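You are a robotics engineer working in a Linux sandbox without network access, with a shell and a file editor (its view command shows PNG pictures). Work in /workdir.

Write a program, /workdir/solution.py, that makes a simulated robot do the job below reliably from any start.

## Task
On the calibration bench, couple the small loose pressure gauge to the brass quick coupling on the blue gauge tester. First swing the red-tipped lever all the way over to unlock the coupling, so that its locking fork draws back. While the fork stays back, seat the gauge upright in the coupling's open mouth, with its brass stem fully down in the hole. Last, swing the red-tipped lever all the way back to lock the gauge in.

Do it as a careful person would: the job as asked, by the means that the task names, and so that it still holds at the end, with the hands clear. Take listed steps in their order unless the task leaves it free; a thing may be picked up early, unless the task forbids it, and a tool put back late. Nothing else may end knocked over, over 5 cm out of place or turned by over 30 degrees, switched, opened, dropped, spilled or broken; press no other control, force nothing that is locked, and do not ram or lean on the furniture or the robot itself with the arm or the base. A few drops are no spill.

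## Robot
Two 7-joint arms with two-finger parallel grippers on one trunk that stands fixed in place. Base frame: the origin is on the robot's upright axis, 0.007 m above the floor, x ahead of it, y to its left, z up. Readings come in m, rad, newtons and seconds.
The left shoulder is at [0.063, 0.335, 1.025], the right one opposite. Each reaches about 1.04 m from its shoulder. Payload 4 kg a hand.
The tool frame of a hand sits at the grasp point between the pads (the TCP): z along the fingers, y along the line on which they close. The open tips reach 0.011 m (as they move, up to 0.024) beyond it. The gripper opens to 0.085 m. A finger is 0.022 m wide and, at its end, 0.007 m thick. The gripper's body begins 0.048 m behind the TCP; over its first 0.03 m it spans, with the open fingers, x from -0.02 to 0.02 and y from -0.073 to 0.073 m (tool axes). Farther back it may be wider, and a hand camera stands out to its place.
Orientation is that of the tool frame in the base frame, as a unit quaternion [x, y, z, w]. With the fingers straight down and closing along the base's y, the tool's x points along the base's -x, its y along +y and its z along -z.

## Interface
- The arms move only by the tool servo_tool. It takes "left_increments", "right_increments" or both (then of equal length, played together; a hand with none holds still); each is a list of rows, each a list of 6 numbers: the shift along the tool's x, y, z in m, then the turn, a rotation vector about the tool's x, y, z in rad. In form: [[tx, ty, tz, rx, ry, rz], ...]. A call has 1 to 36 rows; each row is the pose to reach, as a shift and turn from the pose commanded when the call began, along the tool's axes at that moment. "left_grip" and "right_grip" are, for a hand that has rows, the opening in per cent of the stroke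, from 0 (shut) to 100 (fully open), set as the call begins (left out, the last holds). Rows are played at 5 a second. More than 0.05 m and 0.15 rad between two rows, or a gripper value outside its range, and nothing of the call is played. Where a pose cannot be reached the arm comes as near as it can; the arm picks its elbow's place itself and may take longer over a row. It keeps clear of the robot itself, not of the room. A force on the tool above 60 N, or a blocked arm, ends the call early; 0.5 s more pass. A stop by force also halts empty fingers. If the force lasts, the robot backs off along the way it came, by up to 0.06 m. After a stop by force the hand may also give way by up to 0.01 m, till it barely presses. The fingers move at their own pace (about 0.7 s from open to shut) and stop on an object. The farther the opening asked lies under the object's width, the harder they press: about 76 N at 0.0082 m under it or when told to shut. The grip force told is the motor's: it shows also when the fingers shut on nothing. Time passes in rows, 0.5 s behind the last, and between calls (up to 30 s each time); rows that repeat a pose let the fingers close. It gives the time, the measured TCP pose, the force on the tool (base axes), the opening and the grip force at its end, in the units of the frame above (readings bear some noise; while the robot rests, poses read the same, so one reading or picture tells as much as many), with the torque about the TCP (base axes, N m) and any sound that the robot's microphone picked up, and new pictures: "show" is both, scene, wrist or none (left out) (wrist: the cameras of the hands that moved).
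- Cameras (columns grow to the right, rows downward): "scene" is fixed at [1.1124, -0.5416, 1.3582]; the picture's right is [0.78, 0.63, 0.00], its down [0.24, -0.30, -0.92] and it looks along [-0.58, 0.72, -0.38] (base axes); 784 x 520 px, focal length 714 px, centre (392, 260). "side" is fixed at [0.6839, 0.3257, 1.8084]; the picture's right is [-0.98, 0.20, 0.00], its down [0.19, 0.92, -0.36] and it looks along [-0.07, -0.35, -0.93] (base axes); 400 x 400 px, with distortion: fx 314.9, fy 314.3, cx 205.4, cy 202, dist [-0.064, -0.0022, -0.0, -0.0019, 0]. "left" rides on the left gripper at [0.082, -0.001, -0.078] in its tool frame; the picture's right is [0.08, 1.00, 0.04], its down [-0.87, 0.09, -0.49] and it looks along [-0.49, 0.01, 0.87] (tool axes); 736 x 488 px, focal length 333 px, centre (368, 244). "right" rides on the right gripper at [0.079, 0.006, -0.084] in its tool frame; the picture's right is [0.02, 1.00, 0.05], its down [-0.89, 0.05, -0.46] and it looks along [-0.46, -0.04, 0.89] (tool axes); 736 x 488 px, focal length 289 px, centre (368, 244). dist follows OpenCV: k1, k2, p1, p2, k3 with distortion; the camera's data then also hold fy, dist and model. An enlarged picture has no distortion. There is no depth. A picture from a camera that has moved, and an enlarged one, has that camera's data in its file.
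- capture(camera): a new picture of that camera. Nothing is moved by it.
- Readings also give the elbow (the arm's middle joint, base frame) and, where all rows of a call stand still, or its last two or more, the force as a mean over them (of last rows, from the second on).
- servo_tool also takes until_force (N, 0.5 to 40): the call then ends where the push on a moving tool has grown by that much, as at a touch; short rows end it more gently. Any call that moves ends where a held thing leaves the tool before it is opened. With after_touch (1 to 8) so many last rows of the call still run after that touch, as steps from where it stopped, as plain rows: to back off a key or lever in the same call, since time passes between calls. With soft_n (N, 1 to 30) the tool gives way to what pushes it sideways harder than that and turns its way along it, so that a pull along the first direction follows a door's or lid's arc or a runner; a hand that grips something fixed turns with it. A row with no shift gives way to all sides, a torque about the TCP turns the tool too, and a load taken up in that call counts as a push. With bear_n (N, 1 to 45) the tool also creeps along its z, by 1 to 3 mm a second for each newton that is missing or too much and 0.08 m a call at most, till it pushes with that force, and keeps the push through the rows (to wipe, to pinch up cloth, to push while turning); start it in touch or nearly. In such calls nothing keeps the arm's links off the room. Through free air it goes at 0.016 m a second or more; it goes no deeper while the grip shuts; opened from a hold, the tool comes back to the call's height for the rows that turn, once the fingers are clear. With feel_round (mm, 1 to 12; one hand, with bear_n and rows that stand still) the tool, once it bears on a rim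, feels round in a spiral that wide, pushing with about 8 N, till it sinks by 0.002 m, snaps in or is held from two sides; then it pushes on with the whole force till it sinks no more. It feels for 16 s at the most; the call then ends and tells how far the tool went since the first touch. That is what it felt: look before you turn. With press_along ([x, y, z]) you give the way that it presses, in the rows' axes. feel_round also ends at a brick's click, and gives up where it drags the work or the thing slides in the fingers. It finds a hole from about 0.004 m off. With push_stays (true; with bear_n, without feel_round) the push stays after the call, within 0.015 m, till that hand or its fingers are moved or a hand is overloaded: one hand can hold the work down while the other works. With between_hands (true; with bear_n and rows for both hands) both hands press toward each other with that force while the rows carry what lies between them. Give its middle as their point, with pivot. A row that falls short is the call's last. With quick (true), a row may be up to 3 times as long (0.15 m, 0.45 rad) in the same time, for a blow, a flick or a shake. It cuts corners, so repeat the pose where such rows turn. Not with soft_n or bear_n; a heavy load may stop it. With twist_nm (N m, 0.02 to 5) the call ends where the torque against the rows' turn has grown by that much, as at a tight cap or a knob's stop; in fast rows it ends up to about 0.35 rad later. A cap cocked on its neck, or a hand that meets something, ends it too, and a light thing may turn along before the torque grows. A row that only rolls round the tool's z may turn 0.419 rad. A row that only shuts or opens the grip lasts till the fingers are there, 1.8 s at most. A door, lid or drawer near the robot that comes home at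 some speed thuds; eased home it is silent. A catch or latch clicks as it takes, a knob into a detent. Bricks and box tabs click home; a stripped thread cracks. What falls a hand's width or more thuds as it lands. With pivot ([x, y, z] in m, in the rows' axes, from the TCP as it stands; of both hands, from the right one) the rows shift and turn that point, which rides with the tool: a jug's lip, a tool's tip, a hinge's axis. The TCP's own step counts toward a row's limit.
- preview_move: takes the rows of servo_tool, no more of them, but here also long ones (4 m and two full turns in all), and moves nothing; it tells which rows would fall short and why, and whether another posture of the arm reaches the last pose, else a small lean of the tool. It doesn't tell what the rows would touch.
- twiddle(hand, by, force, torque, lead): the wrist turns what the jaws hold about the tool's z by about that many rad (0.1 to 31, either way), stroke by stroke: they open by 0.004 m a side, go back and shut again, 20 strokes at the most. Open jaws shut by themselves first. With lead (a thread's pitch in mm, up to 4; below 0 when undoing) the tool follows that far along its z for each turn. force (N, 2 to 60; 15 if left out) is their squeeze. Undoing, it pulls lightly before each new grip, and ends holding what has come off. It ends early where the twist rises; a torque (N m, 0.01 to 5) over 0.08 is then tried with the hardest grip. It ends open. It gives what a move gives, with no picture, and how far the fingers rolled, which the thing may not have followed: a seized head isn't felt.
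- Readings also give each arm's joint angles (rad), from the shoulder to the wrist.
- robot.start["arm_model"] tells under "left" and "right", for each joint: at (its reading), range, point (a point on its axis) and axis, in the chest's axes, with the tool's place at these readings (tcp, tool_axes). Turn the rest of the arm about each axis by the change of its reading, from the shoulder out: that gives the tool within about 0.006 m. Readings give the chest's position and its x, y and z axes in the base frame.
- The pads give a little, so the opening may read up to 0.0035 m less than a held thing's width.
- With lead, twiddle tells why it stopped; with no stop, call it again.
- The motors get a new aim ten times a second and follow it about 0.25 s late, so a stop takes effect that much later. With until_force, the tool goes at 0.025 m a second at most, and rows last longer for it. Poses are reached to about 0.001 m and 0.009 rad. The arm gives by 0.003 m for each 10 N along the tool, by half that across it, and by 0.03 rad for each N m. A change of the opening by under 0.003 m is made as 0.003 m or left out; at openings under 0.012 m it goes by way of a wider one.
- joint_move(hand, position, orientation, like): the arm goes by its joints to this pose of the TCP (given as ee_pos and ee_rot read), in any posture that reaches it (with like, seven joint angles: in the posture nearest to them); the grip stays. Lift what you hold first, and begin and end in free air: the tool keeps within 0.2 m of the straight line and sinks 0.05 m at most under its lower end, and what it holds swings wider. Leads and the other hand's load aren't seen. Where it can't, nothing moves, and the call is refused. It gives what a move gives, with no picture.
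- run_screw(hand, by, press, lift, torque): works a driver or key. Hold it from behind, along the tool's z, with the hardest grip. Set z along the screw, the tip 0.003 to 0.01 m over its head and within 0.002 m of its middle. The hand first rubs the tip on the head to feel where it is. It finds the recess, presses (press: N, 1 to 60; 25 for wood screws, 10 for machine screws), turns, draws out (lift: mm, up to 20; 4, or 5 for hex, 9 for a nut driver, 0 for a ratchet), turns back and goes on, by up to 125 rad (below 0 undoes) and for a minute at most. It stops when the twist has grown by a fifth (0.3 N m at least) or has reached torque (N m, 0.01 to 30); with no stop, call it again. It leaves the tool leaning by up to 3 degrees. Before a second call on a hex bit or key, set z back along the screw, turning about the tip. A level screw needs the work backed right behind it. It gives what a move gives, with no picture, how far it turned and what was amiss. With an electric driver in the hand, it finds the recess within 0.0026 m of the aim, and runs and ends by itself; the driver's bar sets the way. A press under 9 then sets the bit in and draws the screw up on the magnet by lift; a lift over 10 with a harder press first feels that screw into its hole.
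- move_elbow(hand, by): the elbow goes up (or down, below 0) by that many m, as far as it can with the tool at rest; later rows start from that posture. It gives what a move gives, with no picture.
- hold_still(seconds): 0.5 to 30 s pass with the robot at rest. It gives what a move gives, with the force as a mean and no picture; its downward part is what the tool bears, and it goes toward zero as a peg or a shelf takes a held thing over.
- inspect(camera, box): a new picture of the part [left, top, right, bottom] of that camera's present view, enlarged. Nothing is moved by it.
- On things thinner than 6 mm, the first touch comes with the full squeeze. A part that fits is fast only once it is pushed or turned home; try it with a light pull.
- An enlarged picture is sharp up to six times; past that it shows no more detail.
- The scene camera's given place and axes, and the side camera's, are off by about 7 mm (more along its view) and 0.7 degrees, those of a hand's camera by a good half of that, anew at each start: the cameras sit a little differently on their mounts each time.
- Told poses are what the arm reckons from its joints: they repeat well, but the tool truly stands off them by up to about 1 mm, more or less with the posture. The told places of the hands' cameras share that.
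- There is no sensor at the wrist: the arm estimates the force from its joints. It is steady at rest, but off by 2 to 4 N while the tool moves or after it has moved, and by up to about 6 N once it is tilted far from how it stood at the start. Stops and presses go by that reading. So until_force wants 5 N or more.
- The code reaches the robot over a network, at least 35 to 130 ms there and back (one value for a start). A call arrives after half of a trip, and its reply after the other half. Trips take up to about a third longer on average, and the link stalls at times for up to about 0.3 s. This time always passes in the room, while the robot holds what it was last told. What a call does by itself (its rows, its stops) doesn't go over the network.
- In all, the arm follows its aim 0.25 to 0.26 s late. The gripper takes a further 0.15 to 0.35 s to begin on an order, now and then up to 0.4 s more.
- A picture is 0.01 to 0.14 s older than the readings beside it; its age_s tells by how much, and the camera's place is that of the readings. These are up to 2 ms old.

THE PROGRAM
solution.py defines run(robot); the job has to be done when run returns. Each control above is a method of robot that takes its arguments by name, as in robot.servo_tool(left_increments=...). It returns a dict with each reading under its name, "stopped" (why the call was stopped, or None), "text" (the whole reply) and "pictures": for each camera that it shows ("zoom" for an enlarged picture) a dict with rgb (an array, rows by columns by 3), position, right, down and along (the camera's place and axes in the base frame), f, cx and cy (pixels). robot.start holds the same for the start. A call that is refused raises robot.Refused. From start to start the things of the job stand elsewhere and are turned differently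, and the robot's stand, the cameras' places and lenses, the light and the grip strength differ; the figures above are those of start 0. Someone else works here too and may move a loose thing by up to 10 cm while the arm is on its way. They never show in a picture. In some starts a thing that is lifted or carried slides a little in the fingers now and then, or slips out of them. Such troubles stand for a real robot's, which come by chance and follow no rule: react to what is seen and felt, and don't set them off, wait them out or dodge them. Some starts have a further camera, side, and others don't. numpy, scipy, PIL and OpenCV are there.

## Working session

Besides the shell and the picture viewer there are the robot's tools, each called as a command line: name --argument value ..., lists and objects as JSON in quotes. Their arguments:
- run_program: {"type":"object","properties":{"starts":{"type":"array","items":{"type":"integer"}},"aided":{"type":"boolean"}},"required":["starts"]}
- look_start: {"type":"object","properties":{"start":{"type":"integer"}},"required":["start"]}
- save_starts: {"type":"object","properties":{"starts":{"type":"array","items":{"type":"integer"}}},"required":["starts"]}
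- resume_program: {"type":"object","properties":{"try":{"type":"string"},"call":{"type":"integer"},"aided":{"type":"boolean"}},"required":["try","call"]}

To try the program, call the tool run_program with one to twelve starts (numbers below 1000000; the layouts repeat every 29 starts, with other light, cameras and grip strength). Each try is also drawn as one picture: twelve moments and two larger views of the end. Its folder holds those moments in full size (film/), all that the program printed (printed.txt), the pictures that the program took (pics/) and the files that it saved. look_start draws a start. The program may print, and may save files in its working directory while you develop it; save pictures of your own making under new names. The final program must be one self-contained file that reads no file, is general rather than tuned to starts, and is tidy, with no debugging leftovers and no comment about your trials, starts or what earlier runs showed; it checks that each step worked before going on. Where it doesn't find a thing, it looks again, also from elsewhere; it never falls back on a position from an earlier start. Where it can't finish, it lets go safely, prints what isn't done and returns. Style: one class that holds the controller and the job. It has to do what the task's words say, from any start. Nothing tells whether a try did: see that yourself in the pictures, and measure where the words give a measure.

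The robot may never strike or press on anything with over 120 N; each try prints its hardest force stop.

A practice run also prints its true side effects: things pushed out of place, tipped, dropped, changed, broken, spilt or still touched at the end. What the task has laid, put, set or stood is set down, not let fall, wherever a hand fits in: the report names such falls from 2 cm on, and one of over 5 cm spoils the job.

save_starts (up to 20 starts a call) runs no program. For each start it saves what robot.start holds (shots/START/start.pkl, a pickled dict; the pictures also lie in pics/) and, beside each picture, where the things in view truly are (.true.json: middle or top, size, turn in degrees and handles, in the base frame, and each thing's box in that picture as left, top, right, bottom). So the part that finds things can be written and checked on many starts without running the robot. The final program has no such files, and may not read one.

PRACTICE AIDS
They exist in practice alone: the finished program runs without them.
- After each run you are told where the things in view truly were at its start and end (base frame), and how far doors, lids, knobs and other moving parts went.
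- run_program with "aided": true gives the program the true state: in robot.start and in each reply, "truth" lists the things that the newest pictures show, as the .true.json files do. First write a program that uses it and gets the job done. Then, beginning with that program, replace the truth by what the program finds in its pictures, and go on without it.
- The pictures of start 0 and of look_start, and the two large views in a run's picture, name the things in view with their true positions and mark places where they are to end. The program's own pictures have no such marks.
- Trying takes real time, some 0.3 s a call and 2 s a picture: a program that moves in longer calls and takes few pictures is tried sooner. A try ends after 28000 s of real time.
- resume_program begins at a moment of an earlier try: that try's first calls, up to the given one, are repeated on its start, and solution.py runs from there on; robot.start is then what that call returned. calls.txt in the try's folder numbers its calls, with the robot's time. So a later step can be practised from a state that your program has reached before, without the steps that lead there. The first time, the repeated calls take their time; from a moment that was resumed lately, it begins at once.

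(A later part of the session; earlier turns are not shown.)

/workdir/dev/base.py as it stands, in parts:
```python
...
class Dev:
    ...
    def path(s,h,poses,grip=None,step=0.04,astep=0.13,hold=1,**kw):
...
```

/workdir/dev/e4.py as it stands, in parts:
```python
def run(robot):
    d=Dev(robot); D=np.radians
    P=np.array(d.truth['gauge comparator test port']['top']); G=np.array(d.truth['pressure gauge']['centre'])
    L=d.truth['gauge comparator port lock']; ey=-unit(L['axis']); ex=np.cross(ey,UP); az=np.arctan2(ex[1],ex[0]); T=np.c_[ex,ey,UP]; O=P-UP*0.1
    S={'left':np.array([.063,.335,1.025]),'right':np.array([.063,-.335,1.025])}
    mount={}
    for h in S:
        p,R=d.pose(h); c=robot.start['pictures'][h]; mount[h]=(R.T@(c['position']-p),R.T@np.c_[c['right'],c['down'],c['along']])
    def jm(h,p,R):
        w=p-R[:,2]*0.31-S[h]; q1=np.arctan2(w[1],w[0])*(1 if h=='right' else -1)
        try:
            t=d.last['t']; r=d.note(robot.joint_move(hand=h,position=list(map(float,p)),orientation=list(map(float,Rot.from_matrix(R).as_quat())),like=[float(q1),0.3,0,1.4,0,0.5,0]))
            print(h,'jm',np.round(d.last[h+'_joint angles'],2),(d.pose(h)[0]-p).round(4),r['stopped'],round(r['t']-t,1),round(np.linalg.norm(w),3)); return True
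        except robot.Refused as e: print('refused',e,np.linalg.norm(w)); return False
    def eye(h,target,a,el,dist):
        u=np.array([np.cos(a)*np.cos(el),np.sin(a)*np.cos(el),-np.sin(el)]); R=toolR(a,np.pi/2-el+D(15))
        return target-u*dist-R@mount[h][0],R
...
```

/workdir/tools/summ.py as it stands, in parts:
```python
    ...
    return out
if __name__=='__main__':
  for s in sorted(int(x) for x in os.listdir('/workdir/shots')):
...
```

```bash
cd /workdir && cat > tools/showlog.py <<'E'
import sys,pickle,cv2,numpy as np
def grid(ims,cols,w,out='/workdir/v/m.png',labels=None):
    o=[]
    for i,im in enumerate(ims):
        if im.ndim==2: im=np.dstack([im]*3)
        im=np.ascontiguousarray(np.clip(im,0,255).astype(np.uint8)); h=int(im.shape[0]*w/im.shape[1]); im=cv2.resize(im,(w,h),interpolation=cv2.INTER_AREA)
        if labels: cv2.putText(im,str(labels[i]),(3,14),0,0.5,(255,255,0),1)
        o.append(im)
    H=max(i.shape[0] for i in o); o=[np.pad(i,((0,H-i.shape[0]),(0,0),(0,0))) for i in o]
    while len(o)%cols: o.append(np.zeros_like(o[0]))
    cv2.imwrite(out,np.vstack([np.hstack(o[i:i+cols]) for i in range(0,len(o),cols)])[...,::-1])
if __name__=='__main__':
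    ims=[];lab=[]
    for a in sys.argv[3:]:
        r,idx=a.split(':'); L=pickle.load(open(f'/workdir/runs/{r}/log.pkl','rb'))
        for i in idx.split(','): ims.append(L[int(i)]['pic']['rgb']); lab.append(f"{r} {i} {L[int(i)]['tag']}")
    grid(ims,int(sys.argv[1]),int(sys.argv[2]),labels=lab)
E
python3 tools/showlog.py 3 620 007_start12:0,1,2,6,12,16,18 007_start17:16,18 007_start22:0,4,8
```

```text
(no output)
```

View /workdir/v/m.png

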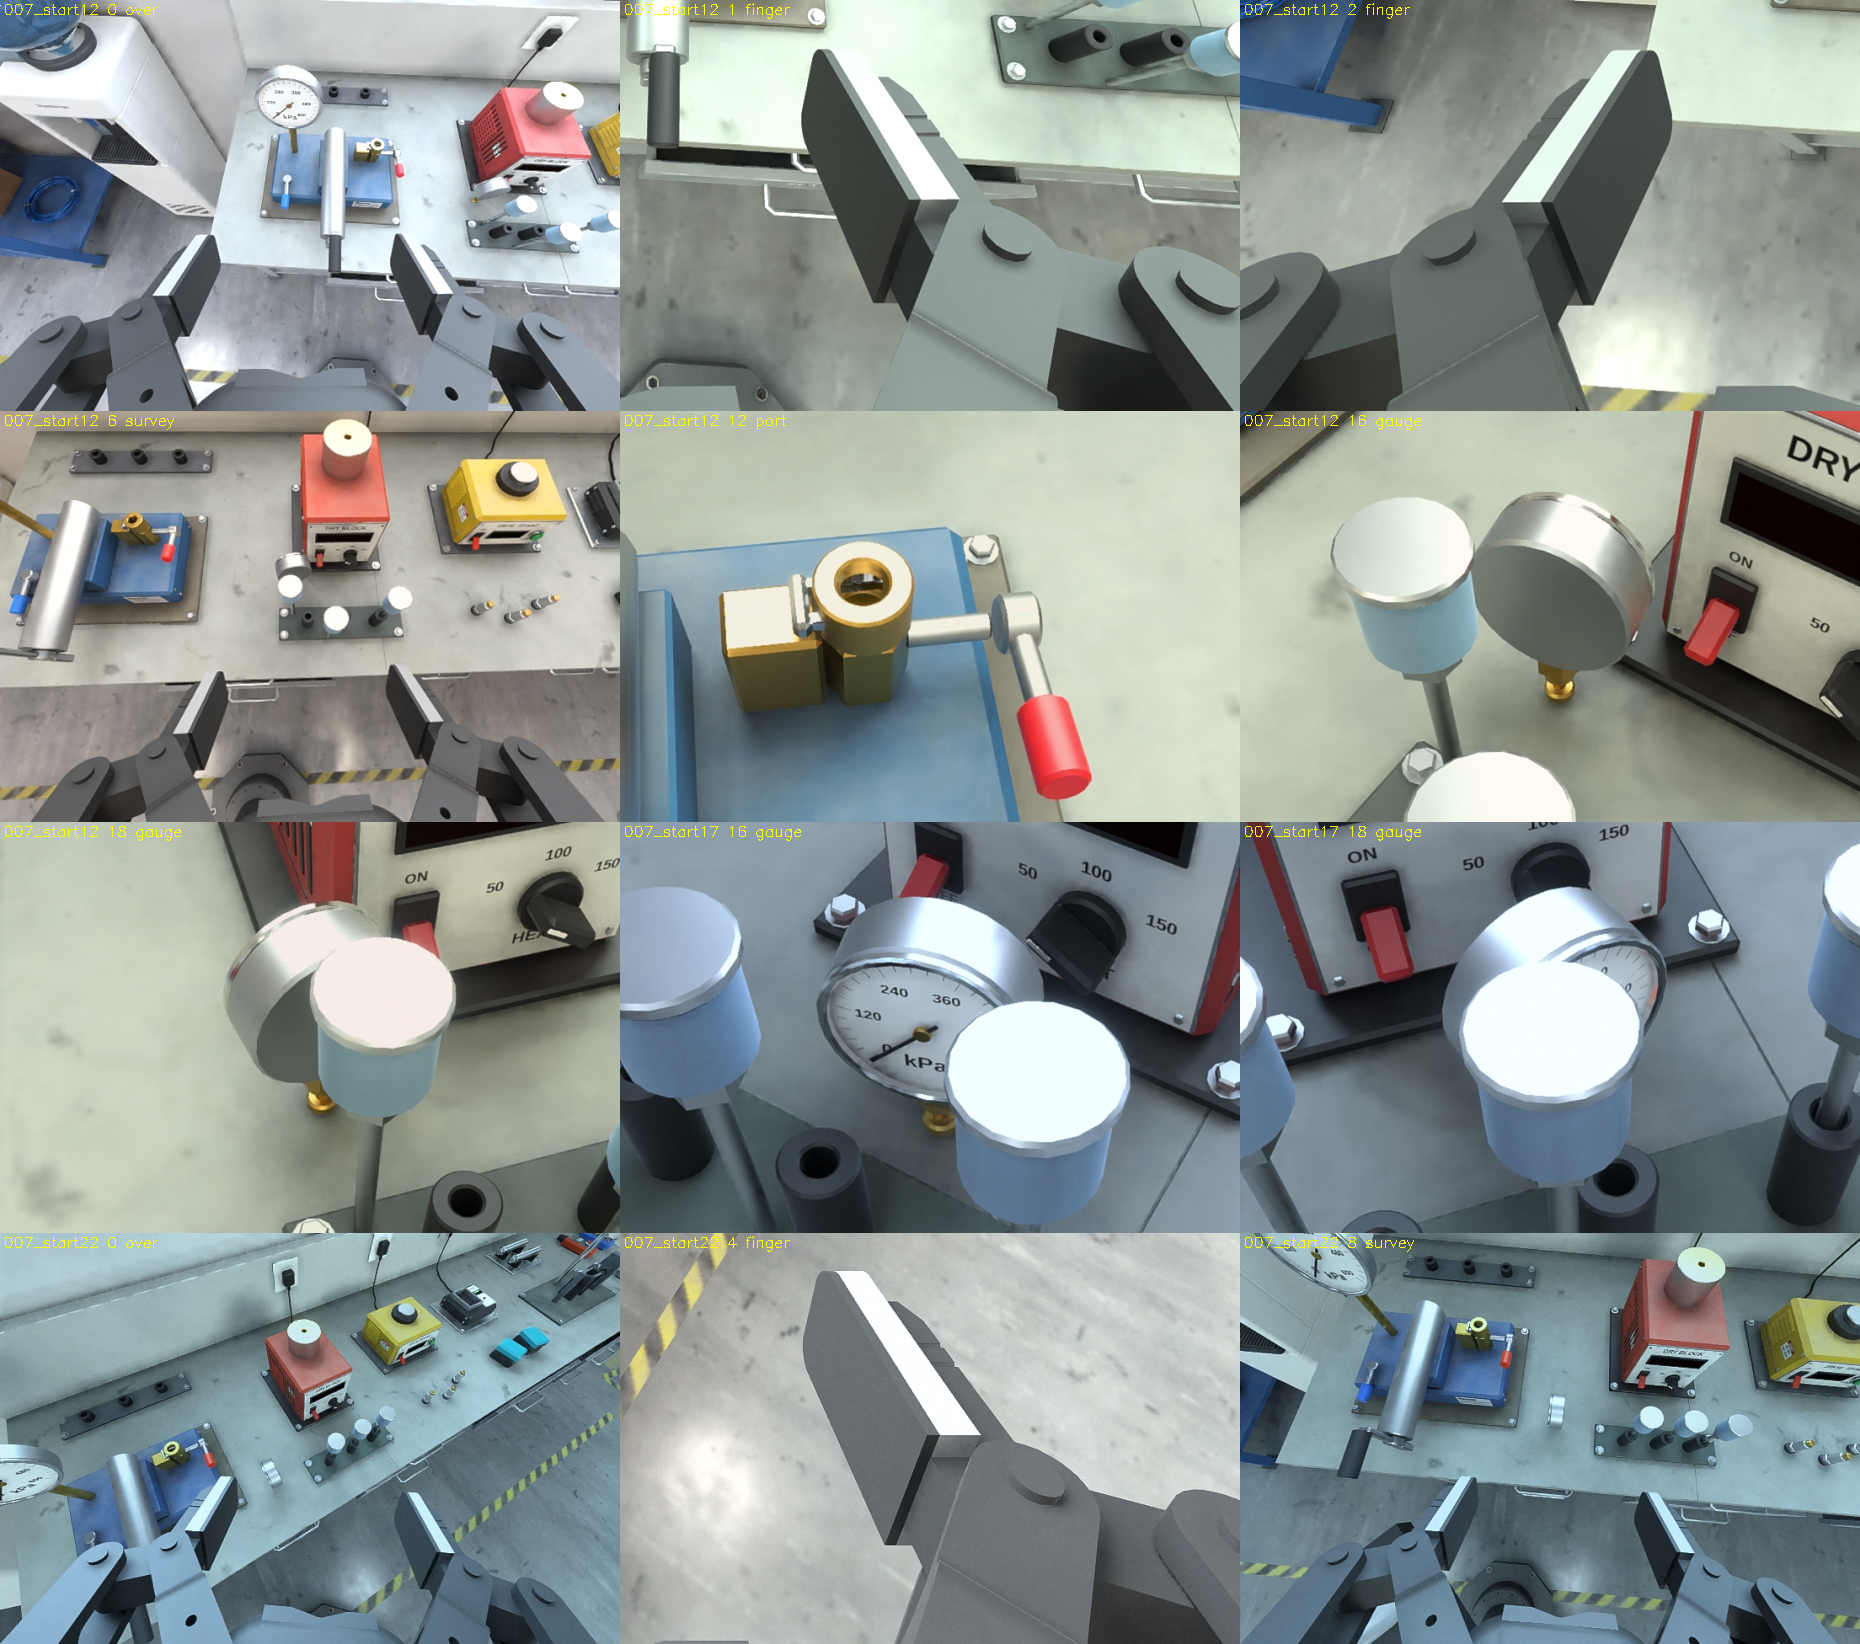

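```bash
cd /workdir && mkdir -p src && cat > src/10_geometry.py <<'E'
from types import SimpleNamespace

import cv2
import numpy as np
from scipy import ndimage
from scipy.spatial import cKDTree
from scipy.spatial.transform import Rotation

DEG = np.pi / 180
X, Y, Z = np.eye(3)


# ---------------------------------------------------------------- poses (4 x 4 matrices)

def unit(v):
    return v / np.maximum(np.linalg.norm(v, axis=-1, keepdims=True), 1e-12)


def pose(place=(0, 0, 0), axes=np.eye(3)):
    matrix = np.eye(4)
    matrix[:3, :3], matrix[:3, 3] = axes, place
    return matrix


def turn(rotvec):
    return Rotation.from_rotvec(rotvec).as_matrix()


def rotvec_of(axes):
    return Rotation.from_matrix(axes[:3, :3]).as_rotvec()


def inverse(frame):
    return pose(-frame[:3, :3].T @ frame[:3, 3], frame[:3, :3].T)


def apply(frame, points):
    return np.asarray(points) @ frame[:3, :3].T + frame[:3, 3]


def shifted(frame, by):
    return pose(frame[:3, 3] + by, frame[:3, :3])


def gap_between(a, b):
    """The distance and the angle between two poses."""
    return np.linalg.norm(a[:3, 3] - b[:3, 3]), np.linalg.norm(rotvec_of(inverse(a) @ b))


def heading(v):
    return np.arctan2(v[1], v[0])


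def level(azimuth):
    return np.array([np.cos(azimuth), np.sin(azimuth), 0.0])


def tool_axes(azimuth, tilt):
    """Tool axes with the camera on top and the fingers `tilt` up from straight down."""
    x = level(azimuth) * np.cos(tilt) + Z * np.sin(tilt)
    z = level(azimuth) * np.sin(tilt) - Z * np.cos(tilt)
    return np.column_stack([x, np.cross(z, x), z])


def steps_along(start, goals, step, angle):
    """Poses at most `step` and `angle` apart, on straight lines through the goals."""
    poses = []
    for goal in goals:
        far, wide = gap_between(start, goal)
        count = int(max(far / step, wide / angle)) + 1
        shift, spin = goal[:3, 3] - start[:3, 3], rotvec_of(inverse(start) @ goal)
        poses += [pose(start[:3, 3] + shift * part, start[:3, :3] @ turn(spin * part))
                  for part in np.arange(1, count + 1) / count]
        start = goal
    return poses


# ---------------------------------------------------------------- solids (sizes given in mm)

def box(x, y, z):
    low, high = np.array([sorted(x), sorted(y), sorted(z)]).T / 1000
    return SimpleNamespace(round=False, frame=pose((low + high) / 2), half=(high - low) / 2)


def rod(a, b, radius):
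    a, b = np.array(a) / 1000, np.array(b) / 1000
    z = unit(b - a)
    x = unit(np.cross(Y if abs(z[1]) < 0.9 else Z, z))
    frame = pose((a + b) / 2, np.column_stack([x, np.cross(z, x), z]))
    return SimpleNamespace(round=True, frame=frame,
                           half=np.array([radius / 1000, np.linalg.norm(b - a) / 2]))


def placed(frame, solids):
    return [SimpleNamespace(round=s.round, frame=frame @ s.frame, half=s.half) for s in solids]


def distance_to(solids, points):
    """Signed distance of each point from the nearest of the solids."""
    flat = np.reshape(points, (-1, 3)).T
    nearest = np.full(flat.shape[1], np.inf)
    for solid in solids:
        local = np.abs(solid.frame[:3, :3].T @ (flat - solid.frame[:3, 3:]))
        if solid.round:
            local = np.array([np.sqrt(local[0] ** 2 + local[1] ** 2), local[2]])
        local -= solid.half[:, None]
        outside = np.sqrt((np.maximum(local, 0) ** 2).sum(0))
        nearest = np.minimum(nearest, outside + np.minimum(local.max(0), 0))
    return nearest.reshape(np.shape(points)[:-1])


def along_line(a, b, spacing):
    """Points on a line and their tangents, one row of six each."""
    count = int(np.linalg.norm(b - a) / spacing + 0.5)
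    points = a + np.outer((np.arange(count) + 0.5) / max(count, 1), b - a)
    return np.hstack([points, np.tile(unit(b - a), (count, 1))])


def outline(solids, eye, spacing):
    """Points and tangents on the edges and contours that solids have when seen from `eye`."""
    found = []
    for solid in solids:
        parts = []
        if solid.round:
            radius, half = solid.half
            angle = np.linspace(0, 2 * np.pi, int(2 * np.pi * radius / spacing) + 4, endpoint=False)
            ring = np.column_stack([np.cos(angle), np.sin(angle), 0 * angle])
            parts += [np.hstack([ring * radius + Z * end, np.cross(Z, ring)]) for end in {half, -half}]
            local = apply(inverse(solid.frame), eye)
            spread = np.arccos(min(1.0, radius / max(np.hypot(*local[:2]), 1e-9)))
            for side in (-spread, spread):
                middle = level(heading(local) + side) * radius
                parts.append(along_line(middle - Z * half, middle + Z * half, spacing))
        else:
            for axis in range(3):
                for signs in ((0, 1, 1), (0, 1, -1), (0, -1, 1), (0, -1, -1)):
                    middle, reach = np.roll(signs, axis) * solid.half, np.eye(3)[axis] * solid.half
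                    parts.append(along_line(middle - reach, middle + reach, spacing))
        found.append(move_edges(solid.frame, np.vstack(parts)))
    return np.vstack(found)


def move_edges(frame, edges):
    return np.hstack([apply(frame, edges[:, :3]), edges[:, 3:] @ frame[:3, :3].T])


def in_sight(points, eye, solids):
    """Which of the points no solid hides from `eye`."""
    rays = eye - points
    lengths = np.linalg.norm(rays, axis=1, keepdims=True)
    travel = np.minimum(np.geomspace(0.0008, 0.45, 30), lengths - 0.05)
    probes = points[:, None] + travel[..., None] * (rays / lengths)[:, None]
    return distance_to(solids, probes).min(1) > -0.0002
E
cat > src/20_vision.py <<'E'


# ---------------------------------------------------------------- pictures

def make_view(picture, correction):
    """A picture, balanced to grey, with its camera's corrected pose and its gradients."""
    rgb = picture["rgb"].astype(np.float32)
    pixels = rgb[::4, ::4].reshape(-1, 3) + 1
    gain = np.ones(3)
    for limit in (0.4, 0.2):
        even = pixels * gain
        grey = pixels[(even.min(1) > (1 - limit) * even.max(1)) & (pixels.max(1) < 245)]
        if len(grey) > 200:
            gain = 1 / np.median(grey / grey.mean(1, keepdims=True), axis=0)
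    rgb *= gain.astype(np.float32)
    smooth = cv2.GaussianBlur(rgb, (0, 0), 0.8)
    slopes = [cv2.Sobel(smooth, cv2.CV_32F, dx, 1 - dx) / 8 for dx in (1, 0)]
    frame = camera_pose(picture) @ correction
    return SimpleNamespace(rgb=rgb, smooth=smooth, slopes=slopes, frame=frame, eye=frame[:3, 3],
                           f=picture["f"], centre=np.array([picture["cx"], picture["cy"]]) - 0.5,
                           size=np.array(rgb.shape[1::-1]), hands=[])


def camera_pose(picture):
    axes = np.column_stack([picture["right"], picture["down"], picture["along"]])
    return pose(picture["position"], Rotation.from_matrix(axes).as_matrix())


def project(view, points):
    local = (points - view.eye) @ view.frame[:3, :3]
    return view.centre + view.f * local[..., :2] / np.maximum(local[..., 2:], 1e-3)


def ray_through(view, pixels):
    flat = (np.asarray(pixels) - view.centre) / view.f
    return unit(np.concatenate([flat, np.ones_like(flat[..., :1])], -1) @ view.frame[:3, :3].T)


def in_frame(view, pixels, border=2):
    return ((pixels >= border) & (pixels <= view.size - 1 - border)).all(-1)


def edges_near(view, edges, reach):
    """For each model edge point, the picture's edges that run the same way within `reach` m."""
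    pixels = project(view, edges[:, :3])
    along = project(view, edges[:, :3] + edges[:, 3:] * 1e-4) - pixels
    scale = view.f / np.maximum((edges[:, :3] - view.eye) @ view.frame[:3, 2], 1e-3)
    keep = in_frame(view, pixels) & (np.linalg.norm(along, axis=1) > 0.25e-4 * scale)
    if not keep.any():
        return None
    points, pixels, along, scale = edges[keep, :3], pixels[keep], unit(along[keep]), scale[keep]
    across = along[:, ::-1] * [1, -1]
    half = int(np.clip(reach * np.median(scale), 4, 90))
    where = (pixels[:, None] + np.arange(-half, half + 1)[:, None] * across[:, None]).astype(np.float32)
    du, dv = (cv2.remap(slope, where, None, cv2.INTER_LINEAR) for slope in view.slopes)
    step = np.linalg.norm(du * across[:, :1, None] + dv * across[:, 1:, None], axis=2)
    aligned = step ** 2 / ((du ** 2 + dv ** 2).sum(2) + 1e-6)
    before, at, after = step[:, :-2], step[:, 1:-1], step[:, 2:]
    strength = (at >= before) * (at > after) * at ** 2 / (at ** 2 + 60) * aligned[:, 1:-1] ** 6
    offset = np.arange(1 - half, half) + (before - after) / np.minimum(2 * (before + after - 2 * at), -1e-6)
    best = np.argsort(-strength, axis=1)[:, :7]
    return SimpleNamespace(view=view, points=points, pixels=pixels, across=across, scale=scale,
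                           offset=np.take_along_axis(offset, best, 1),
                           strength=np.take_along_axis(strength, best, 1))


def fit_pose(views, edges_of, frame, free, blurs):
    """Pull a model's edges onto the edges in the pictures, from a wide blur down to a fine one.

    `free` lists what may change, of the shifts (0-2) along and the turns (3-5) about the base axes.
    Returns the pose and the share of the model's edges that the pictures bear out.
    """
    share = 0.0
    for blur in blurs:
        matches = [edges_near(view, edges_of(frame, view), 3 * blur) for view in views]
        matches = [match for match in matches if match]
        if not matches:
            return frame, 0.0
        first = inverse(frame)
        for _ in range(8):
            normal, pull, support = np.eye(len(free)) * 1e3, np.zeros(len(free)), []
            for m in matches:
                points = apply(frame @ first, m.points)
                pixels = project(m.view, points)
                slope = np.column_stack([((project(m.view, points + axis * 1e-5) - pixels)
                                          * m.across).sum(1) * 1e5 for axis in (X, Y, Z)])
                slope = np.hstack([slope, np.cross(points - frame[:3, 3], slope) * 20])[:, free]
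                miss = m.offset - ((pixels - m.pixels) * m.across).sum(1, keepdims=True)
                width = np.maximum(blur * m.scale, 0.7)
                vote = m.strength * np.exp(-0.5 * (miss / width[:, None]) ** 2)
                weight = vote / (vote.sum(1, keepdims=True) + 0.3) / width[:, None] ** 2
                normal += slope.T @ (slope * weight.sum(1, keepdims=True))
                pull += slope.T @ (weight * miss).sum(1)
                support.append(vote.max(1))
            change = np.zeros(6)
            change[free] = 1.5 * np.linalg.solve(normal, pull)
            frame = pose(frame[:3, 3] + change[:3], turn(change[3:] * 20) @ frame[:3, :3])
        share = np.concatenate(support).mean()
    return frame, share
E
cat > tools/lib.py <<'E'
import glob,pickle,sys,time
sys.path.insert(0,'/workdir/tools')
from showlog import grid
for _f in sorted(glob.glob('/workdir/src/*.py')): exec(compile(open(_f).read(),_f,'exec'))
np.set_printoptions(precision=4,suppress=True,linewidth=170)
def load(r): return pickle.load(open(f'/workdir/runs/{r}/log.pkl','rb'))
def draw(view,pts,col=(255,0,255),im=None,k=1):
    if im is None: im=cv2.resize(np.clip(view.rgb,0,255).astype(np.uint8),None,fx=k,fy=k,interpolation=cv2.INTER_CUBIC)
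    uv=project(view,pts[:,:3]); uv=uv[in_frame(view,uv)]
    for u,v in (uv+0.5)*k-0.5: cv2.circle(im,(int(u*16),int(v*16)),12,col,-1,cv2.LINE_AA,4)
    return im
E
cat > tools/t_finger.py <<'E'
from lib import *
def pad_edges(w,sil=1.3,th=7.5,z0=-26.5,z1=11,hw=11,sp=0.0007):
    L=[]
    for s in (1,-1):
        a,b,c=s*w*500,s*(w*500+sil),s*(w*500+th)
        for p,q in [((hw,b,z0+1),(hw,b,z1-4)),((hw,c,z0+1),(hw,c,z1-4)),((hw,b+s*.5,z0),(hw,c-s*.5,z0)),((-hw,a,z0+1),(-hw,a,z1-4)),((hw-3,a,z1),(-hw+3,a,z1)),((hw-1,b,z0),(-hw+1,b,z0)),((hw-1,a,z0),(-hw+1,a,z0))]:
            L.append(along_line(np.array(p)/1000,np.array(q)/1000,sp))
    return L
if __name__=='__main__':
  ims=[]
  for r in ['007_start12','007_start17','007_start22']:
    L=load(r)
    for h in ('left','right'):
        E=[e for e in L if e['tag']=='finger' and e['cam']==h]; T=pose(*E[0][h]); w=E[0][h[0]+'o']
        V=[make_view(e['pic'],np.eye(4)) for e in E]; parts=pad_edges(w); M=np.vstack(parts)
        F,sh=fit_pose(V,lambda f,v:move_edges(f,M),T,[0,1,2],[0.004,0.003,0.002,0.001])
        F,sh=fit_pose(V,lambda f,v:move_edges(f,M),F,list(range(6)),[0.0006,0.0003,0.00015])
        D=inverse(T)@F; print(r,h,w,round(sh,2),D[:3,3]*1000,rotvec_of(D)/DEG)
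        o=[]
        for i,p in enumerate(parts):
            m=edges_near(V[0 if i<7 else 1],move_edges(F,p),0.0006); o.append(np.median(m.offset[:,0]/m.scale)*1000)
        print('    ',np.round(o,2))
        if h=='right': ims+=[draw(v,move_edges(F,M))[:420,120:600] for v in V]
  grid(ims,3,600)
E
cd tools && python3 t_finger.py
```

```text
007_start12 left 0.0851 0.6 [ 3.2658 -1.3226 -0.4874] [-0.0677 -0.0053 -0.3634]
     [-0.06 -0.06 -0.05  0.08 -0.01  0.11 -0.12  0.05 -0.09  0.04 -0.07 -0.   -0.1   0.11]
007_start12 right 0.0851 0.62 [-0.4296  4.5899  4.066 ] [ 0.3046  0.1784 -0.1842]
     [-0.05 -0.18 -0.06  0.06  0.    0.11 -0.11  0.06 -0.04  0.04 -0.06 -0.01 -0.1   0.12]
007_start17 left 0.0851 0.57 [-4.4712 -0.0551  3.1055] [-0.3231 -0.1083  0.2254]
     [-0.05  0.02 -0.03  0.06  0.01  0.08 -0.14  0.06 -0.03  0.06 -0.07 -0.01 -0.06  0.1 ]
007_start17 right 0.0851 0.36 [-1.6435  1.6767 -1.9086] [ 1.1785 -1.5145  1.6311]
     [-0.18  0.11 -0.24 -0.12  0.18 -0.01 -0.26 -0.21  0.08 -0.02  0.11 -0.2   0.21  0.01]
007_start22 left 0.0852 0.59 [0.8081 1.5305 5.4066] [ 0.5296 -0.3693  0.0482]
     [-0.07 -0.13 -0.02  0.1  -0.01  0.11 -0.11  0.06 -0.13  0.06 -0.08  0.03 -0.12  0.11]
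007_start22 right 0.0852 0.59 [2.2724 1.4924 0.1163] [ 0.168   0.0056 -0.1614]
     [-0.07 -0.06 -0.02  0.1  -0.04  0.12 -0.1   0.09 -0.01  0.04 -0.11  0.04 -0.12  0.11]
```

View /workdir/v/m.png

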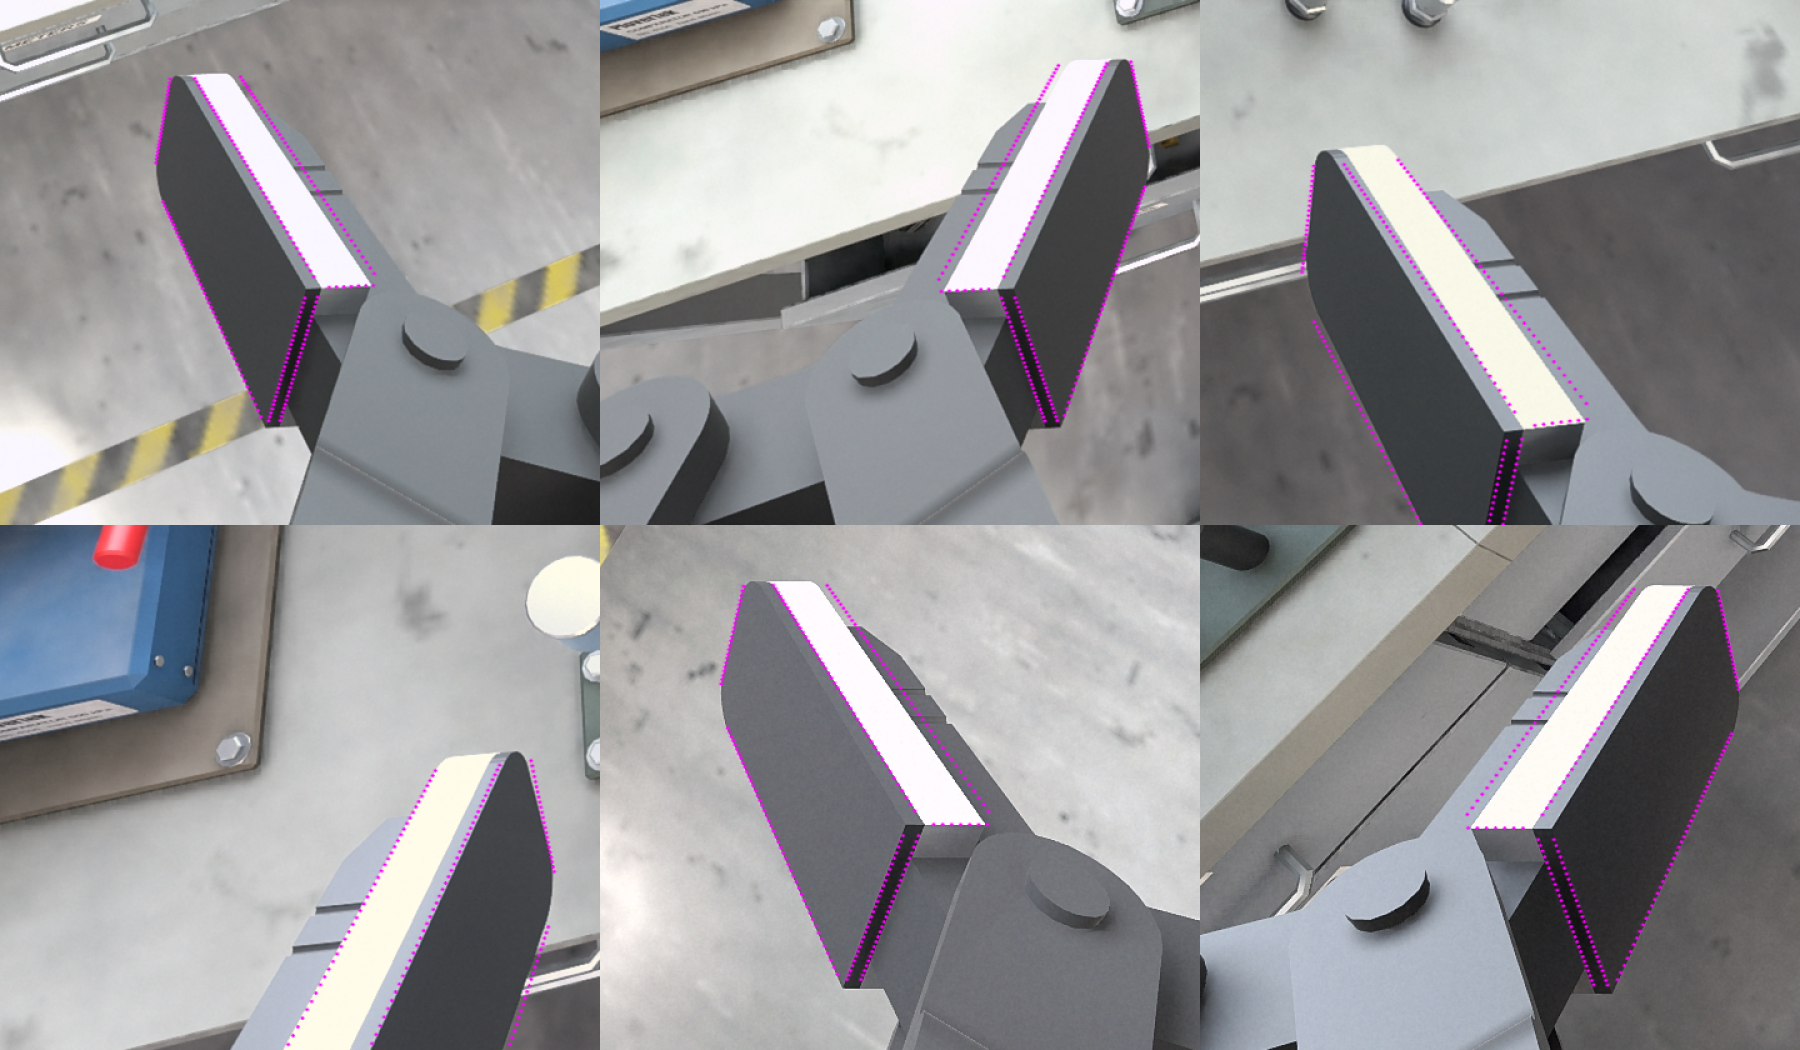

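```bash
cd /workdir/tools && cat > t_finger.py <<'E'
from lib import *
def pad_edges(w,sil=1.55,th=6.7,z0=-26.5,z1=11,hw=11,da=0,sp=0.0008):
    L=[]
    for s in (1,-1):
        a,b,c=s*(w*500+da),s*(w*500+sil),s*(w*500+th)
        for p,q in [((hw,b,z0+1),(hw,b,z1-4)),((hw,c,z0+1),(hw,c,z1-4)),((hw,a,z0),(hw,c-s*.5,z0)),((-hw,a,z0+1),(-hw,a,z1-4)),((hw-3,a,z1),(-hw+3,a,z1)),((hw-1,b,z0),(-hw+1,b,z0)),((hw-1,a,z0),(-hw+1,a,z0)),((hw,a,z0+1),(hw,a,z1-4))]:
            L.append(along_line(np.array(p)/1000,np.array(q)/1000,sp))
    return L
def calib(L,h,**kw):
    E=[e for e in L if e['tag']=='finger' and e['cam']==h]; T=pose(*E[0][h]); w=0.0853
    V=[make_view(e['pic'],np.eye(4)) for e in E]; M=np.vstack(pad_edges(w,**kw))
    f=lambda f,v:move_edges(f,M)
    c=[fit_pose(V,f,shifted(T,T[:3,:3]@d*0.004),[0,1,2],[0.003,0.0015,0.0008,0.0004]) for d in [0*X,X,-X,Y,-Y,Z,-Z]]
    F,sh=fit_pose(V,f,max(c,key=lambda a:a[1])[0],list(range(6)),[0.0004,0.0002,0.0001])
    C=V[0].frame
    return inverse(C)@T@inverse(F)@C,T,F,V,sh,[round(a[1],2) for a in c]
if __name__=='__main__':
  S=[]
  for r in ['007_start12','007_start17','007_start22']:
    L=load(r)
    for h in ('left','right'):
        t=time.time(); K,T,F,V,sh,c=calib(L,h); S.append([F,V,T]); print(r,h,round(sh,2),K[:3,3]*1000,rotvec_of(K)/DEG,c,round(time.time()-t,1))
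  from scipy.optimize import minimize
  names=['sil','th','z0','hw','da']; x0=np.array([1.55,6.7,-26.5,11,0])
  def cost(x):
      M=np.vstack(pad_edges(0.0853,**dict(zip(names,x)))); return -np.mean([fit_pose(V,lambda f,v:move_edges(f,M),F,list(range(6)),[0.0002,0.0001])[1] for F,V,T in S])
  for it in range(3):
    for i in range(4):
      d=np.eye(5)[i]*0.06; a,b,c=cost(x0-d),cost(x0),cost(x0+d); x0=x0+d*np.clip((a-c)/(2*max(a+c-2*b,1e-4)),-2,2)
    print(x0,cost(x0))
  M=np.vstack(pad_edges(0.0853,**dict(zip(names,x0))))
  for F,V,T in S:
      F,sh=fit_pose(V,lambda f,v:move_edges(f,M),F,list(range(6)),[0.0002,0.0001]); C=V[0].frame; K=inverse(C)@T@inverse(F)@C; print(round(sh,2),K[:3,3]*1000,rotvec_of(K)/DEG)
E
python3 t_finger.py | sed 's/np.float64//g'
```

```text
007_start12 left 0.86 [1.8972 2.606  1.4846] [ 0.1193 -0.2354  0.2865] [(0.87), (0.87), (0.87), (0.87), (0.87), (0.87), (0.87)] 0.2
007_start12 right 0.88 [-4.6557  1.0314 -4.4498] [-0.0626  0.2098  0.293 ] [(0.87), (0.87), (0.87), (0.87), (0.87), (0.87), (0.87)] 0.2
007_start17 left 0.78 [-0.0582 -2.9169 -5.252 ] [ 0.2365 -0.2381 -0.3164] [(0.81), (0.81), (0.81), (0.81), (0.81), (0.81), (0.81)] 0.2
007_start17 right 0.87 [-1.2965 -0.848   1.3715] [ 0.2554 -0.0302 -0.1572] [(0.89), (0.89), (0.89), (0.89), (0.89), (0.89), (0.89)] 0.2
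007_start22 left 0.85 [-2.8781  3.504  -5.1212] [0.4399 0.5844 0.1846] [(0.85), (0.85), (0.85), (0.85), (0.85), (0.85), (0.85)] 0.2
007_start22 right 0.84 [-1.518   2.0381  0.5315] [0.1209 0.0628 0.2308] [(0.84), (0.84), (0.84), (0.84), (0.84), (0.84), (0.57)] 0.2
[  1.5706   6.6495 -26.4162  10.9549   0.    ] -0.8671507601112771
[  1.5688   6.661  -26.4094  10.9548   0.    ] -0.8676395249417115
[  1.5727   6.6634 -26.4066  10.9533   0.    ] -0.8676704372394491
0.88 [1.9063 2.5789 1.5738] [ 0.1038 -0.2393  0.2891]
0.9 [-4.6684  1.0081 -4.3574] [-0.0769  0.2136  0.2897]
0.81 [-0.0739 -2.9403 -5.1561] [ 0.2171 -0.2307 -0.3199]
0.89 [-1.3192 -0.8664  1.4617] [ 0.238  -0.0282 -0.1703]
0.88 [-2.9     3.4739 -5.0255] [0.4206 0.5931 0.1798]
0.85 [-1.5266  2.0187  0.6194] [0.1099 0.0661 0.2282]
```

```bash
cd /workdir/tools && sed -i 's/sil=1.55,th=6.7,z0=-26.5,z1=11,hw=11/sil=1.57,th=6.66,z0=-26.4,z1=11,hw=10.95/' t_finger.py && cat > t_ba.py <<'E'
from t_finger import *
from scipy.optimize import least_squares
sift=cv2.SIFT_create(contrastThreshold=0.02)
for r in sys.argv[1:]:
    L=load(r); E=[e for e in L if e['tag'] in('survey','port_full','gauge_full')]; h=E[0]['cam']; K=calib(L,h)[0]
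    V=[make_view(e['pic'],np.eye(4)) for e in E]; m=np.zeros((488,736),np.uint8); m[:270]=1
    F=[sift.detectAndCompute(cv2.cvtColor(e['pic']['rgb'],cv2.COLOR_RGB2GRAY),m) for e in E]
    pairs=[]
    for i in range(len(V)):
        for j in range(i):
            ms=[a for a,b in cv2.BFMatcher().knnMatch(F[i][1],F[j][1],k=2) if a.distance<0.7*b.distance]
            if len(ms)<8: continue
            n=lambda v,p:unit(np.c_[(np.array(p)-0.25-v.centre)/v.f,np.ones(len(p))])
            pairs.append((i,j,n(V[i],[F[i][0][a.queryIdx].pt for a in ms]),n(V[j],[F[j][0][a.trainIdx].pt for a in ms])))
    def res(K):
        o=[]
        for i,j,a,b in pairs:
            A,B=V[i].frame@K,V[j].frame@K; a=a@A[:3,:3].T; b=b@B[:3,:3].T; t=unit(A[:3,3]-B[:3,3])
            o.append((np.cross(t,a)*b).sum(1)/np.hypot(np.linalg.norm(np.cross(t,a),axis=1),np.linalg.norm(np.cross(t,b),axis=1))*300)
        return np.concatenate(o)
    P=lambda x:pose(x[:3]/1000,turn(x[3:]*DEG))
    s=least_squares(lambda x:res(K@P(x)),np.zeros(6),loss='cauchy',f_scale=0.3)
    s2=least_squares(lambda x:res(K@P(np.r_[0,0,0,x])),np.zeros(3),loss='cauchy',f_scale=0.3)
    print(r,len(res(K)),[round(np.median(abs(res(k))),3) for k in (np.eye(4),K,K@P(s.x))],s.x,s2.x)
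E
python3 t_ba.py 007_start12 007_start17 007_start22 | sed 's/np.float64//g'
cat > t_model.py <<'E'
from t_finger import *
L=load('007_start22'); K={h:calib(L,h)[0] for h in ('left','right')}
e=L[12]; P=np.array(e['truth']['gauge comparator test port']['top']); ey=-unit(np.array(e['truth']['gauge comparator port lock']['axis'])); T=pose(P-Z*0.1,np.c_[np.cross(ey,Z),ey,Z])
ims=[]
for i,z in ((10,0.006),(10,0.05),(8,0.006),(8,0.05)):
    v=make_view(L[i]['pic'],K[L[i]['cam']])
    xs=np.arange(0.1,-0.33,-0.0005); ys=np.arange(0.32,-0.12,-0.0005)
    G=np.stack(np.broadcast_arrays(xs[:,None],ys[None],z),-1); uv=project(v,apply(T,G)).astype(np.float32)
    im=np.clip(cv2.remap(v.rgb,uv,None,cv2.INTER_CUBIC),0,255).astype(np.uint8)
    for k in range(0,len(xs),100): im[k,::4]=(255,0,0); cv2.putText(im,'%d'%round(xs[k]*1000),(0,k+12),0,0.45,(255,0,0),1)
    for k in range(40,len(ys),100): im[::4,k]=(255,0,0); cv2.putText(im,'%d'%round(ys[k]*1000),(k,25),0,0.45,(255,0,0),1)
    ims.append(im)
grid(ims[:2],2,880)
E
python3 t_model.py
```

```text
007_start12 1998 [(0.73), (0.521), (0.505)] [ 0.8383 -2.0025 -3.1279 -0.0956 -0.0397 -0.0014] [ 0.0281 -0.0267 -0.0112]
007_start17 1778 [(0.645), (0.586), (0.565)] [ 0.5841 -1.9598 -1.5873 -0.1326  0.052   0.0467] [-0.0586  0.0682  0.0492]
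007_start22 1486 [(0.671), (0.623), (0.514)] [-2.1883  2.1937  4.0397 -0.06    0.1512 -0.1657] [-0.23   -0.0702 -0.2105]
```

View /workdir/v/m.png

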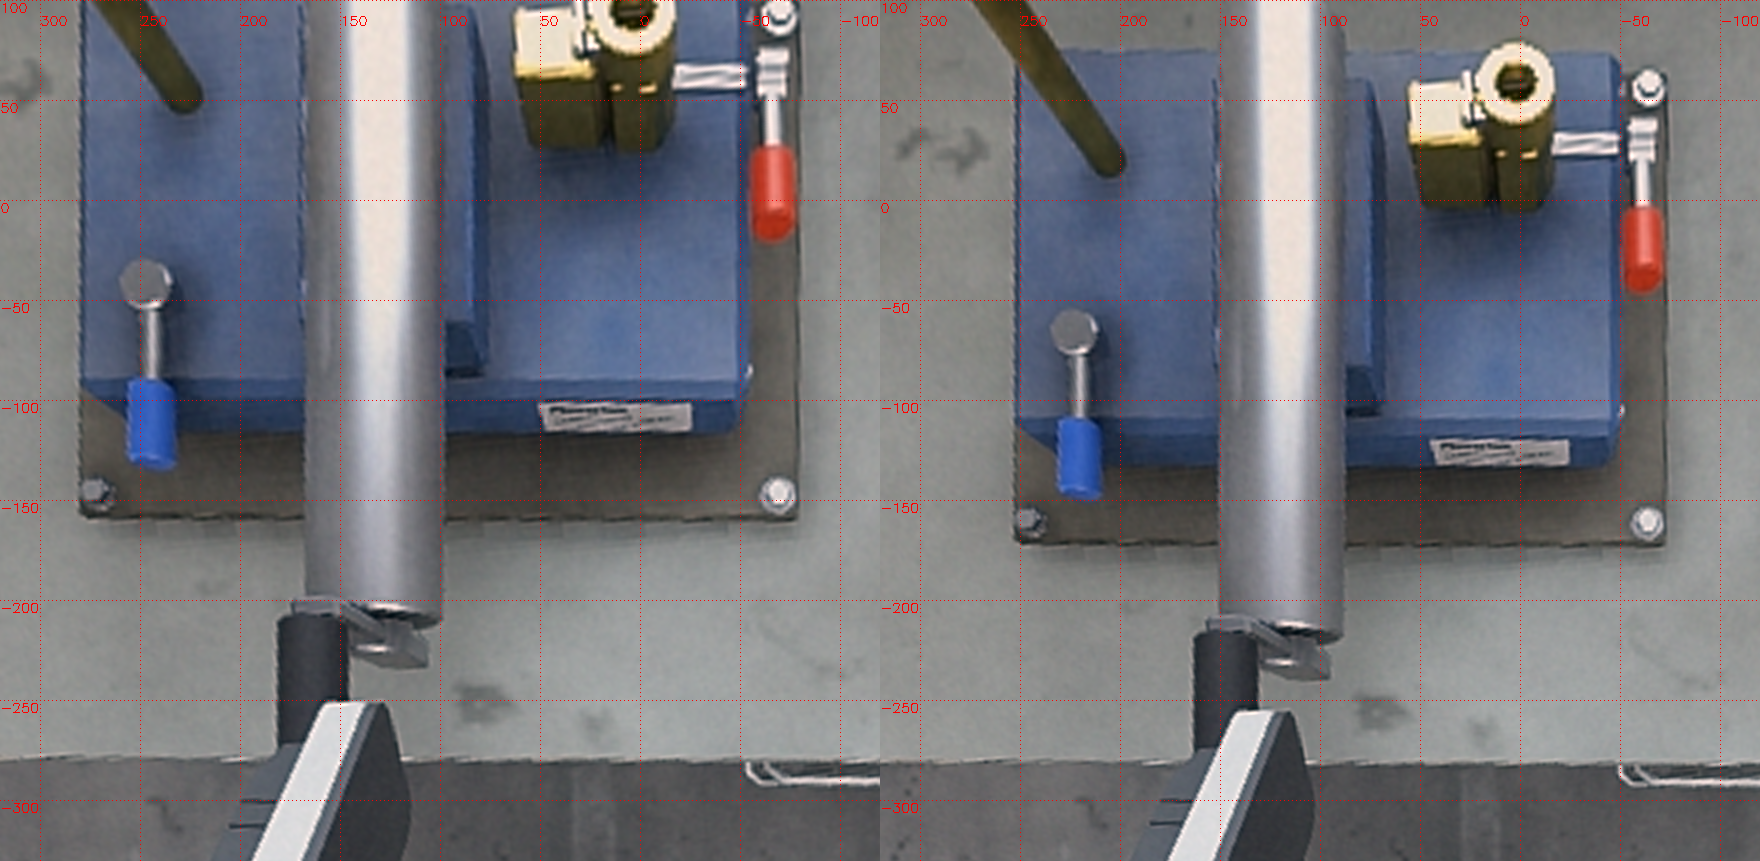

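```bash
cd /workdir/tools && cat > t_model.py <<'E'
from t_finger import *
def true_tester(tr):
    P=np.array(tr['gauge comparator test port']['top']); ey=-unit(np.array(tr['gauge comparator port lock']['axis'])); return pose(P-Z*0.1,np.c_[np.cross(ey,Z),ey,Z])
def true_gauge(tr):
    g=tr['pressure gauge']; return pose(np.array(g['centre'])+Z*0.017,turn(Z*g['yaw']*DEG))
def vis_edges(solids,v,sp):
    e=outline(solids,v.eye,sp); e=e[in_frame(v,project(v,e[:,:3]))]; return e[in_sight(e[:,:3],v.eye,solids)]
def score(v,e,blur):
    m=edges_near(v,e,3*blur)
    if not m: return np.zeros(0)
    w=np.maximum(blur*m.scale,0.7)[:,None]; return (m.strength*np.exp(-0.5*(m.offset/w)**2)).max(1)
def tester(p):
    p=SimpleNamespace(**p); c=p.c
    return [box((p.px0,p.px1),(p.py0,p.py1),(0,p.pz)),box((p.bx0,p.bx1),(p.by0+c,p.by1-c),(p.pz+c,p.bz-c)),box((p.bx0+c,p.bx1-c),(p.by0,p.by1),(p.pz+c,p.bz-c)),box((p.bx0+c,p.bx1-c),(p.by0+c,p.by1-c),(p.pz,p.bz)),
      box((p.sx0,p.sx1),(100-p.sw,100+p.sw),(p.bz,p.sz)),rod((p.ux0,100,110),(p.ux1,100,110),p.ur),rod((-240,100,175),(p.hx,100,175),p.hr),box((-236,-228),(90,110),(80,185)),
      rod((p.rx,p.ry,55),(p.rx,p.ry,p.rz-60),8),rod((p.rx0,p.ry,p.rz),(p.rx1,p.ry,p.rz),p.rr),rod((0,0,55),(0,0,120),17)]
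def port(p):
    p=SimpleNamespace(**p); lv=pose([0,p.ly/1000,0.085],turn(-Y*80*DEG))
    return [rod((0,0,p.m0),(0,0,p.m1-p.mc),p.mr),rod((0,0,110),(0,0,p.m1),p.mr-p.mc),rod((0,0,p.m1),(0,0,p.m1),p.ir),box((-p.kx,p.kx),(p.ky0,p.ky1),(55,p.kz)),rod((0,0,55),(0,0,100),15),
       rod((0,-15,85),(0,p.sy,85),p.sr)]+placed(lv,[rod((0,-p.hw,0),(0,p.hw,0),p.hr),rod((0,0,0),(0,0,50),p.ar),rod((0,0,p.t0),(0,0,p.t1),p.tr),rod((0,0,p.t0-p.tc),(0,0,p.t1+p.tc),p.tr-p.tc)])
def gauge(p):
    p=SimpleNamespace(**p)
    return [rod((0,p.y0,0),(0,0,0),p.r-p.c),rod((0,p.y0+p.c,0),(0,p.y1,0),p.r),rod((0,p.y1,0),(0,p.y2,0),p.rb),rod((0,0,0),(0,p.y3,0),p.rf),
      rod((0,p.sy,-30),(0,p.sy,p.hz),p.hr),rod((0,p.sy,-40),(0,p.sy,p.cz),p.cr),rod((0,p.sy,-50),(0,p.sy,-66),p.nr),rod((0,p.sy,p.f1),(0,p.sy,p.f0),p.fr)]
P0={'tester':dict(px0=-160,px1=100,py0=-80,py1=280,pz=6,bx0=-120,bx1=75,by0=-50,by1=250,bz=55,c=5,sx0=-100,sx1=35,sw=28,sz=90,ux0=-224,ux1=50,ur=27,hx=-305,hr=11,rx=10,ry=200,rz=295,rx0=-5,rx1=20,rr=65),
 'port':dict(m0=101,m1=120,mc=1.2,mr=17,ir=9.5,kx=14,ky0=18,ky1=50,kz=105,sy=-48,sr=5,ly=-56,hw=6,hr=11,ar=5,t0=43,t1=69,tr=9,tc=1.5),
 'gauge':dict(y0=-12,r=32.5,c=1.5,y1=8,y2=11,rb=34,y3=12,rf=31,sy=0,hz=-46,hr=9,cz=-54,cr=6.5,nr=3,f1=-64,f0=-67.5,fr=6.5)}
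if __name__=='__main__':
    which=sys.argv[1]; model=globals()[which]; p=P0[which]; ims=[]
    tags={'tester':('survey','port_full','gauge_full'),'port':('port',),'gauge':('gauge',)}[which]; sp={'tester':0.008,'port':0.0012,'gauge':0.0012}[which]
    S=[]
    for r in sys.argv[3:]:
        L=load(r); E=[e for e in L if e['tag'] in tags]; K=calib(L,E[0]['cam'])[0]
        if which=='tester': E=E[::2]
        S.append([(true_gauge if which=='gauge' else true_tester)(E[-1]['truth']),[make_view(e['pic'],K) for e in E]]); S[-1].append(S[-1][0])
    for blur in eval(sys.argv[2]):
        for s in S:
            s[0],sh=fit_pose(s[1],lambda f,v:vis_edges(placed(f,model(p)),v,sp),s[0],[0,1,2,5],[blur/1000]); D=inverse(s[2])@s[0]; print(round(sh,2),(D[:3,3]*1000).round(1),round(rotvec_of(D)[2]/DEG,1),end=' | ')
        cost=lambda q:np.concatenate([score(v,vis_edges(placed(s[0],model(q)),v,sp),blur/1000) for s in S for v in s[1]]).mean()
        best=cost(p)
        for k in p:
            for d in (blur*0.7,-blur*0.7):
                while True:
                    q=dict(p); q[k]+=d; c=cost(q)
                    if c<=best+2e-4 or abs(q[k]-P0[which][k])>(20 if which=='tester' else 2.5): break
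                    p,best=q,c
        print(round(best,3))
    print({k:round(v,1) for k,v in p.items()})
    for s in S:
        for v in s[1]: ims.append(draw(v,vis_edges(placed(s[0],model(p)),v,sp/2 if which=='tester' else sp)))
    grid(ims[-6:],3,660)
E
time python3 t_model.py tester [4,2,1] 007_start12 007_start17 007_start22
```

```text
0.57 [-0.4 -0.1 -0.7] -0.2 | 0.56 [0.1 0.8 0.7] 0.4 | 0.51 [-0.6 -0.2  2. ] -0.1 | 0.585
0.5 [-0.7 -0.5  0.2] -0.3 | 0.5 [-0.3  0.3  1.5] 0.4 | 0.44 [-0.3 -0.5  2.3] -0.2 | 0.505
0.44 [-0.9 -1.   0.6] -0.2 | 0.42 [-0.7 -0.5  1.9] 0.3 | 0.35 [ 0.  -0.9  2.9] -0.0 | 0.415
{'px0': -160, 'px1': 100, 'py0': -80, 'py1': 282.8, 'pz': 1.1, 'bx0': -116.5, 'bx1': 73.6, 'by0': -47.9, 'by1': 252.8, 'bz': 55, 'c': 5, 'sx0': -106.3, 'sx1': 23.8, 'sw': 30.8, 'sz': 90.7, 'ux0': -229.6, 'ux1': 30.4, 'ur': 25.6, 'hx': -303.6, 'hr': 10.3, 'rx': 10.7, 'ry': 200, 'rz': 295, 'rx0': -3.6, 'rx1': 20, 'rr': 65}
real	0m30.521s
user	0m30.479s
sys	0m0.236s
```

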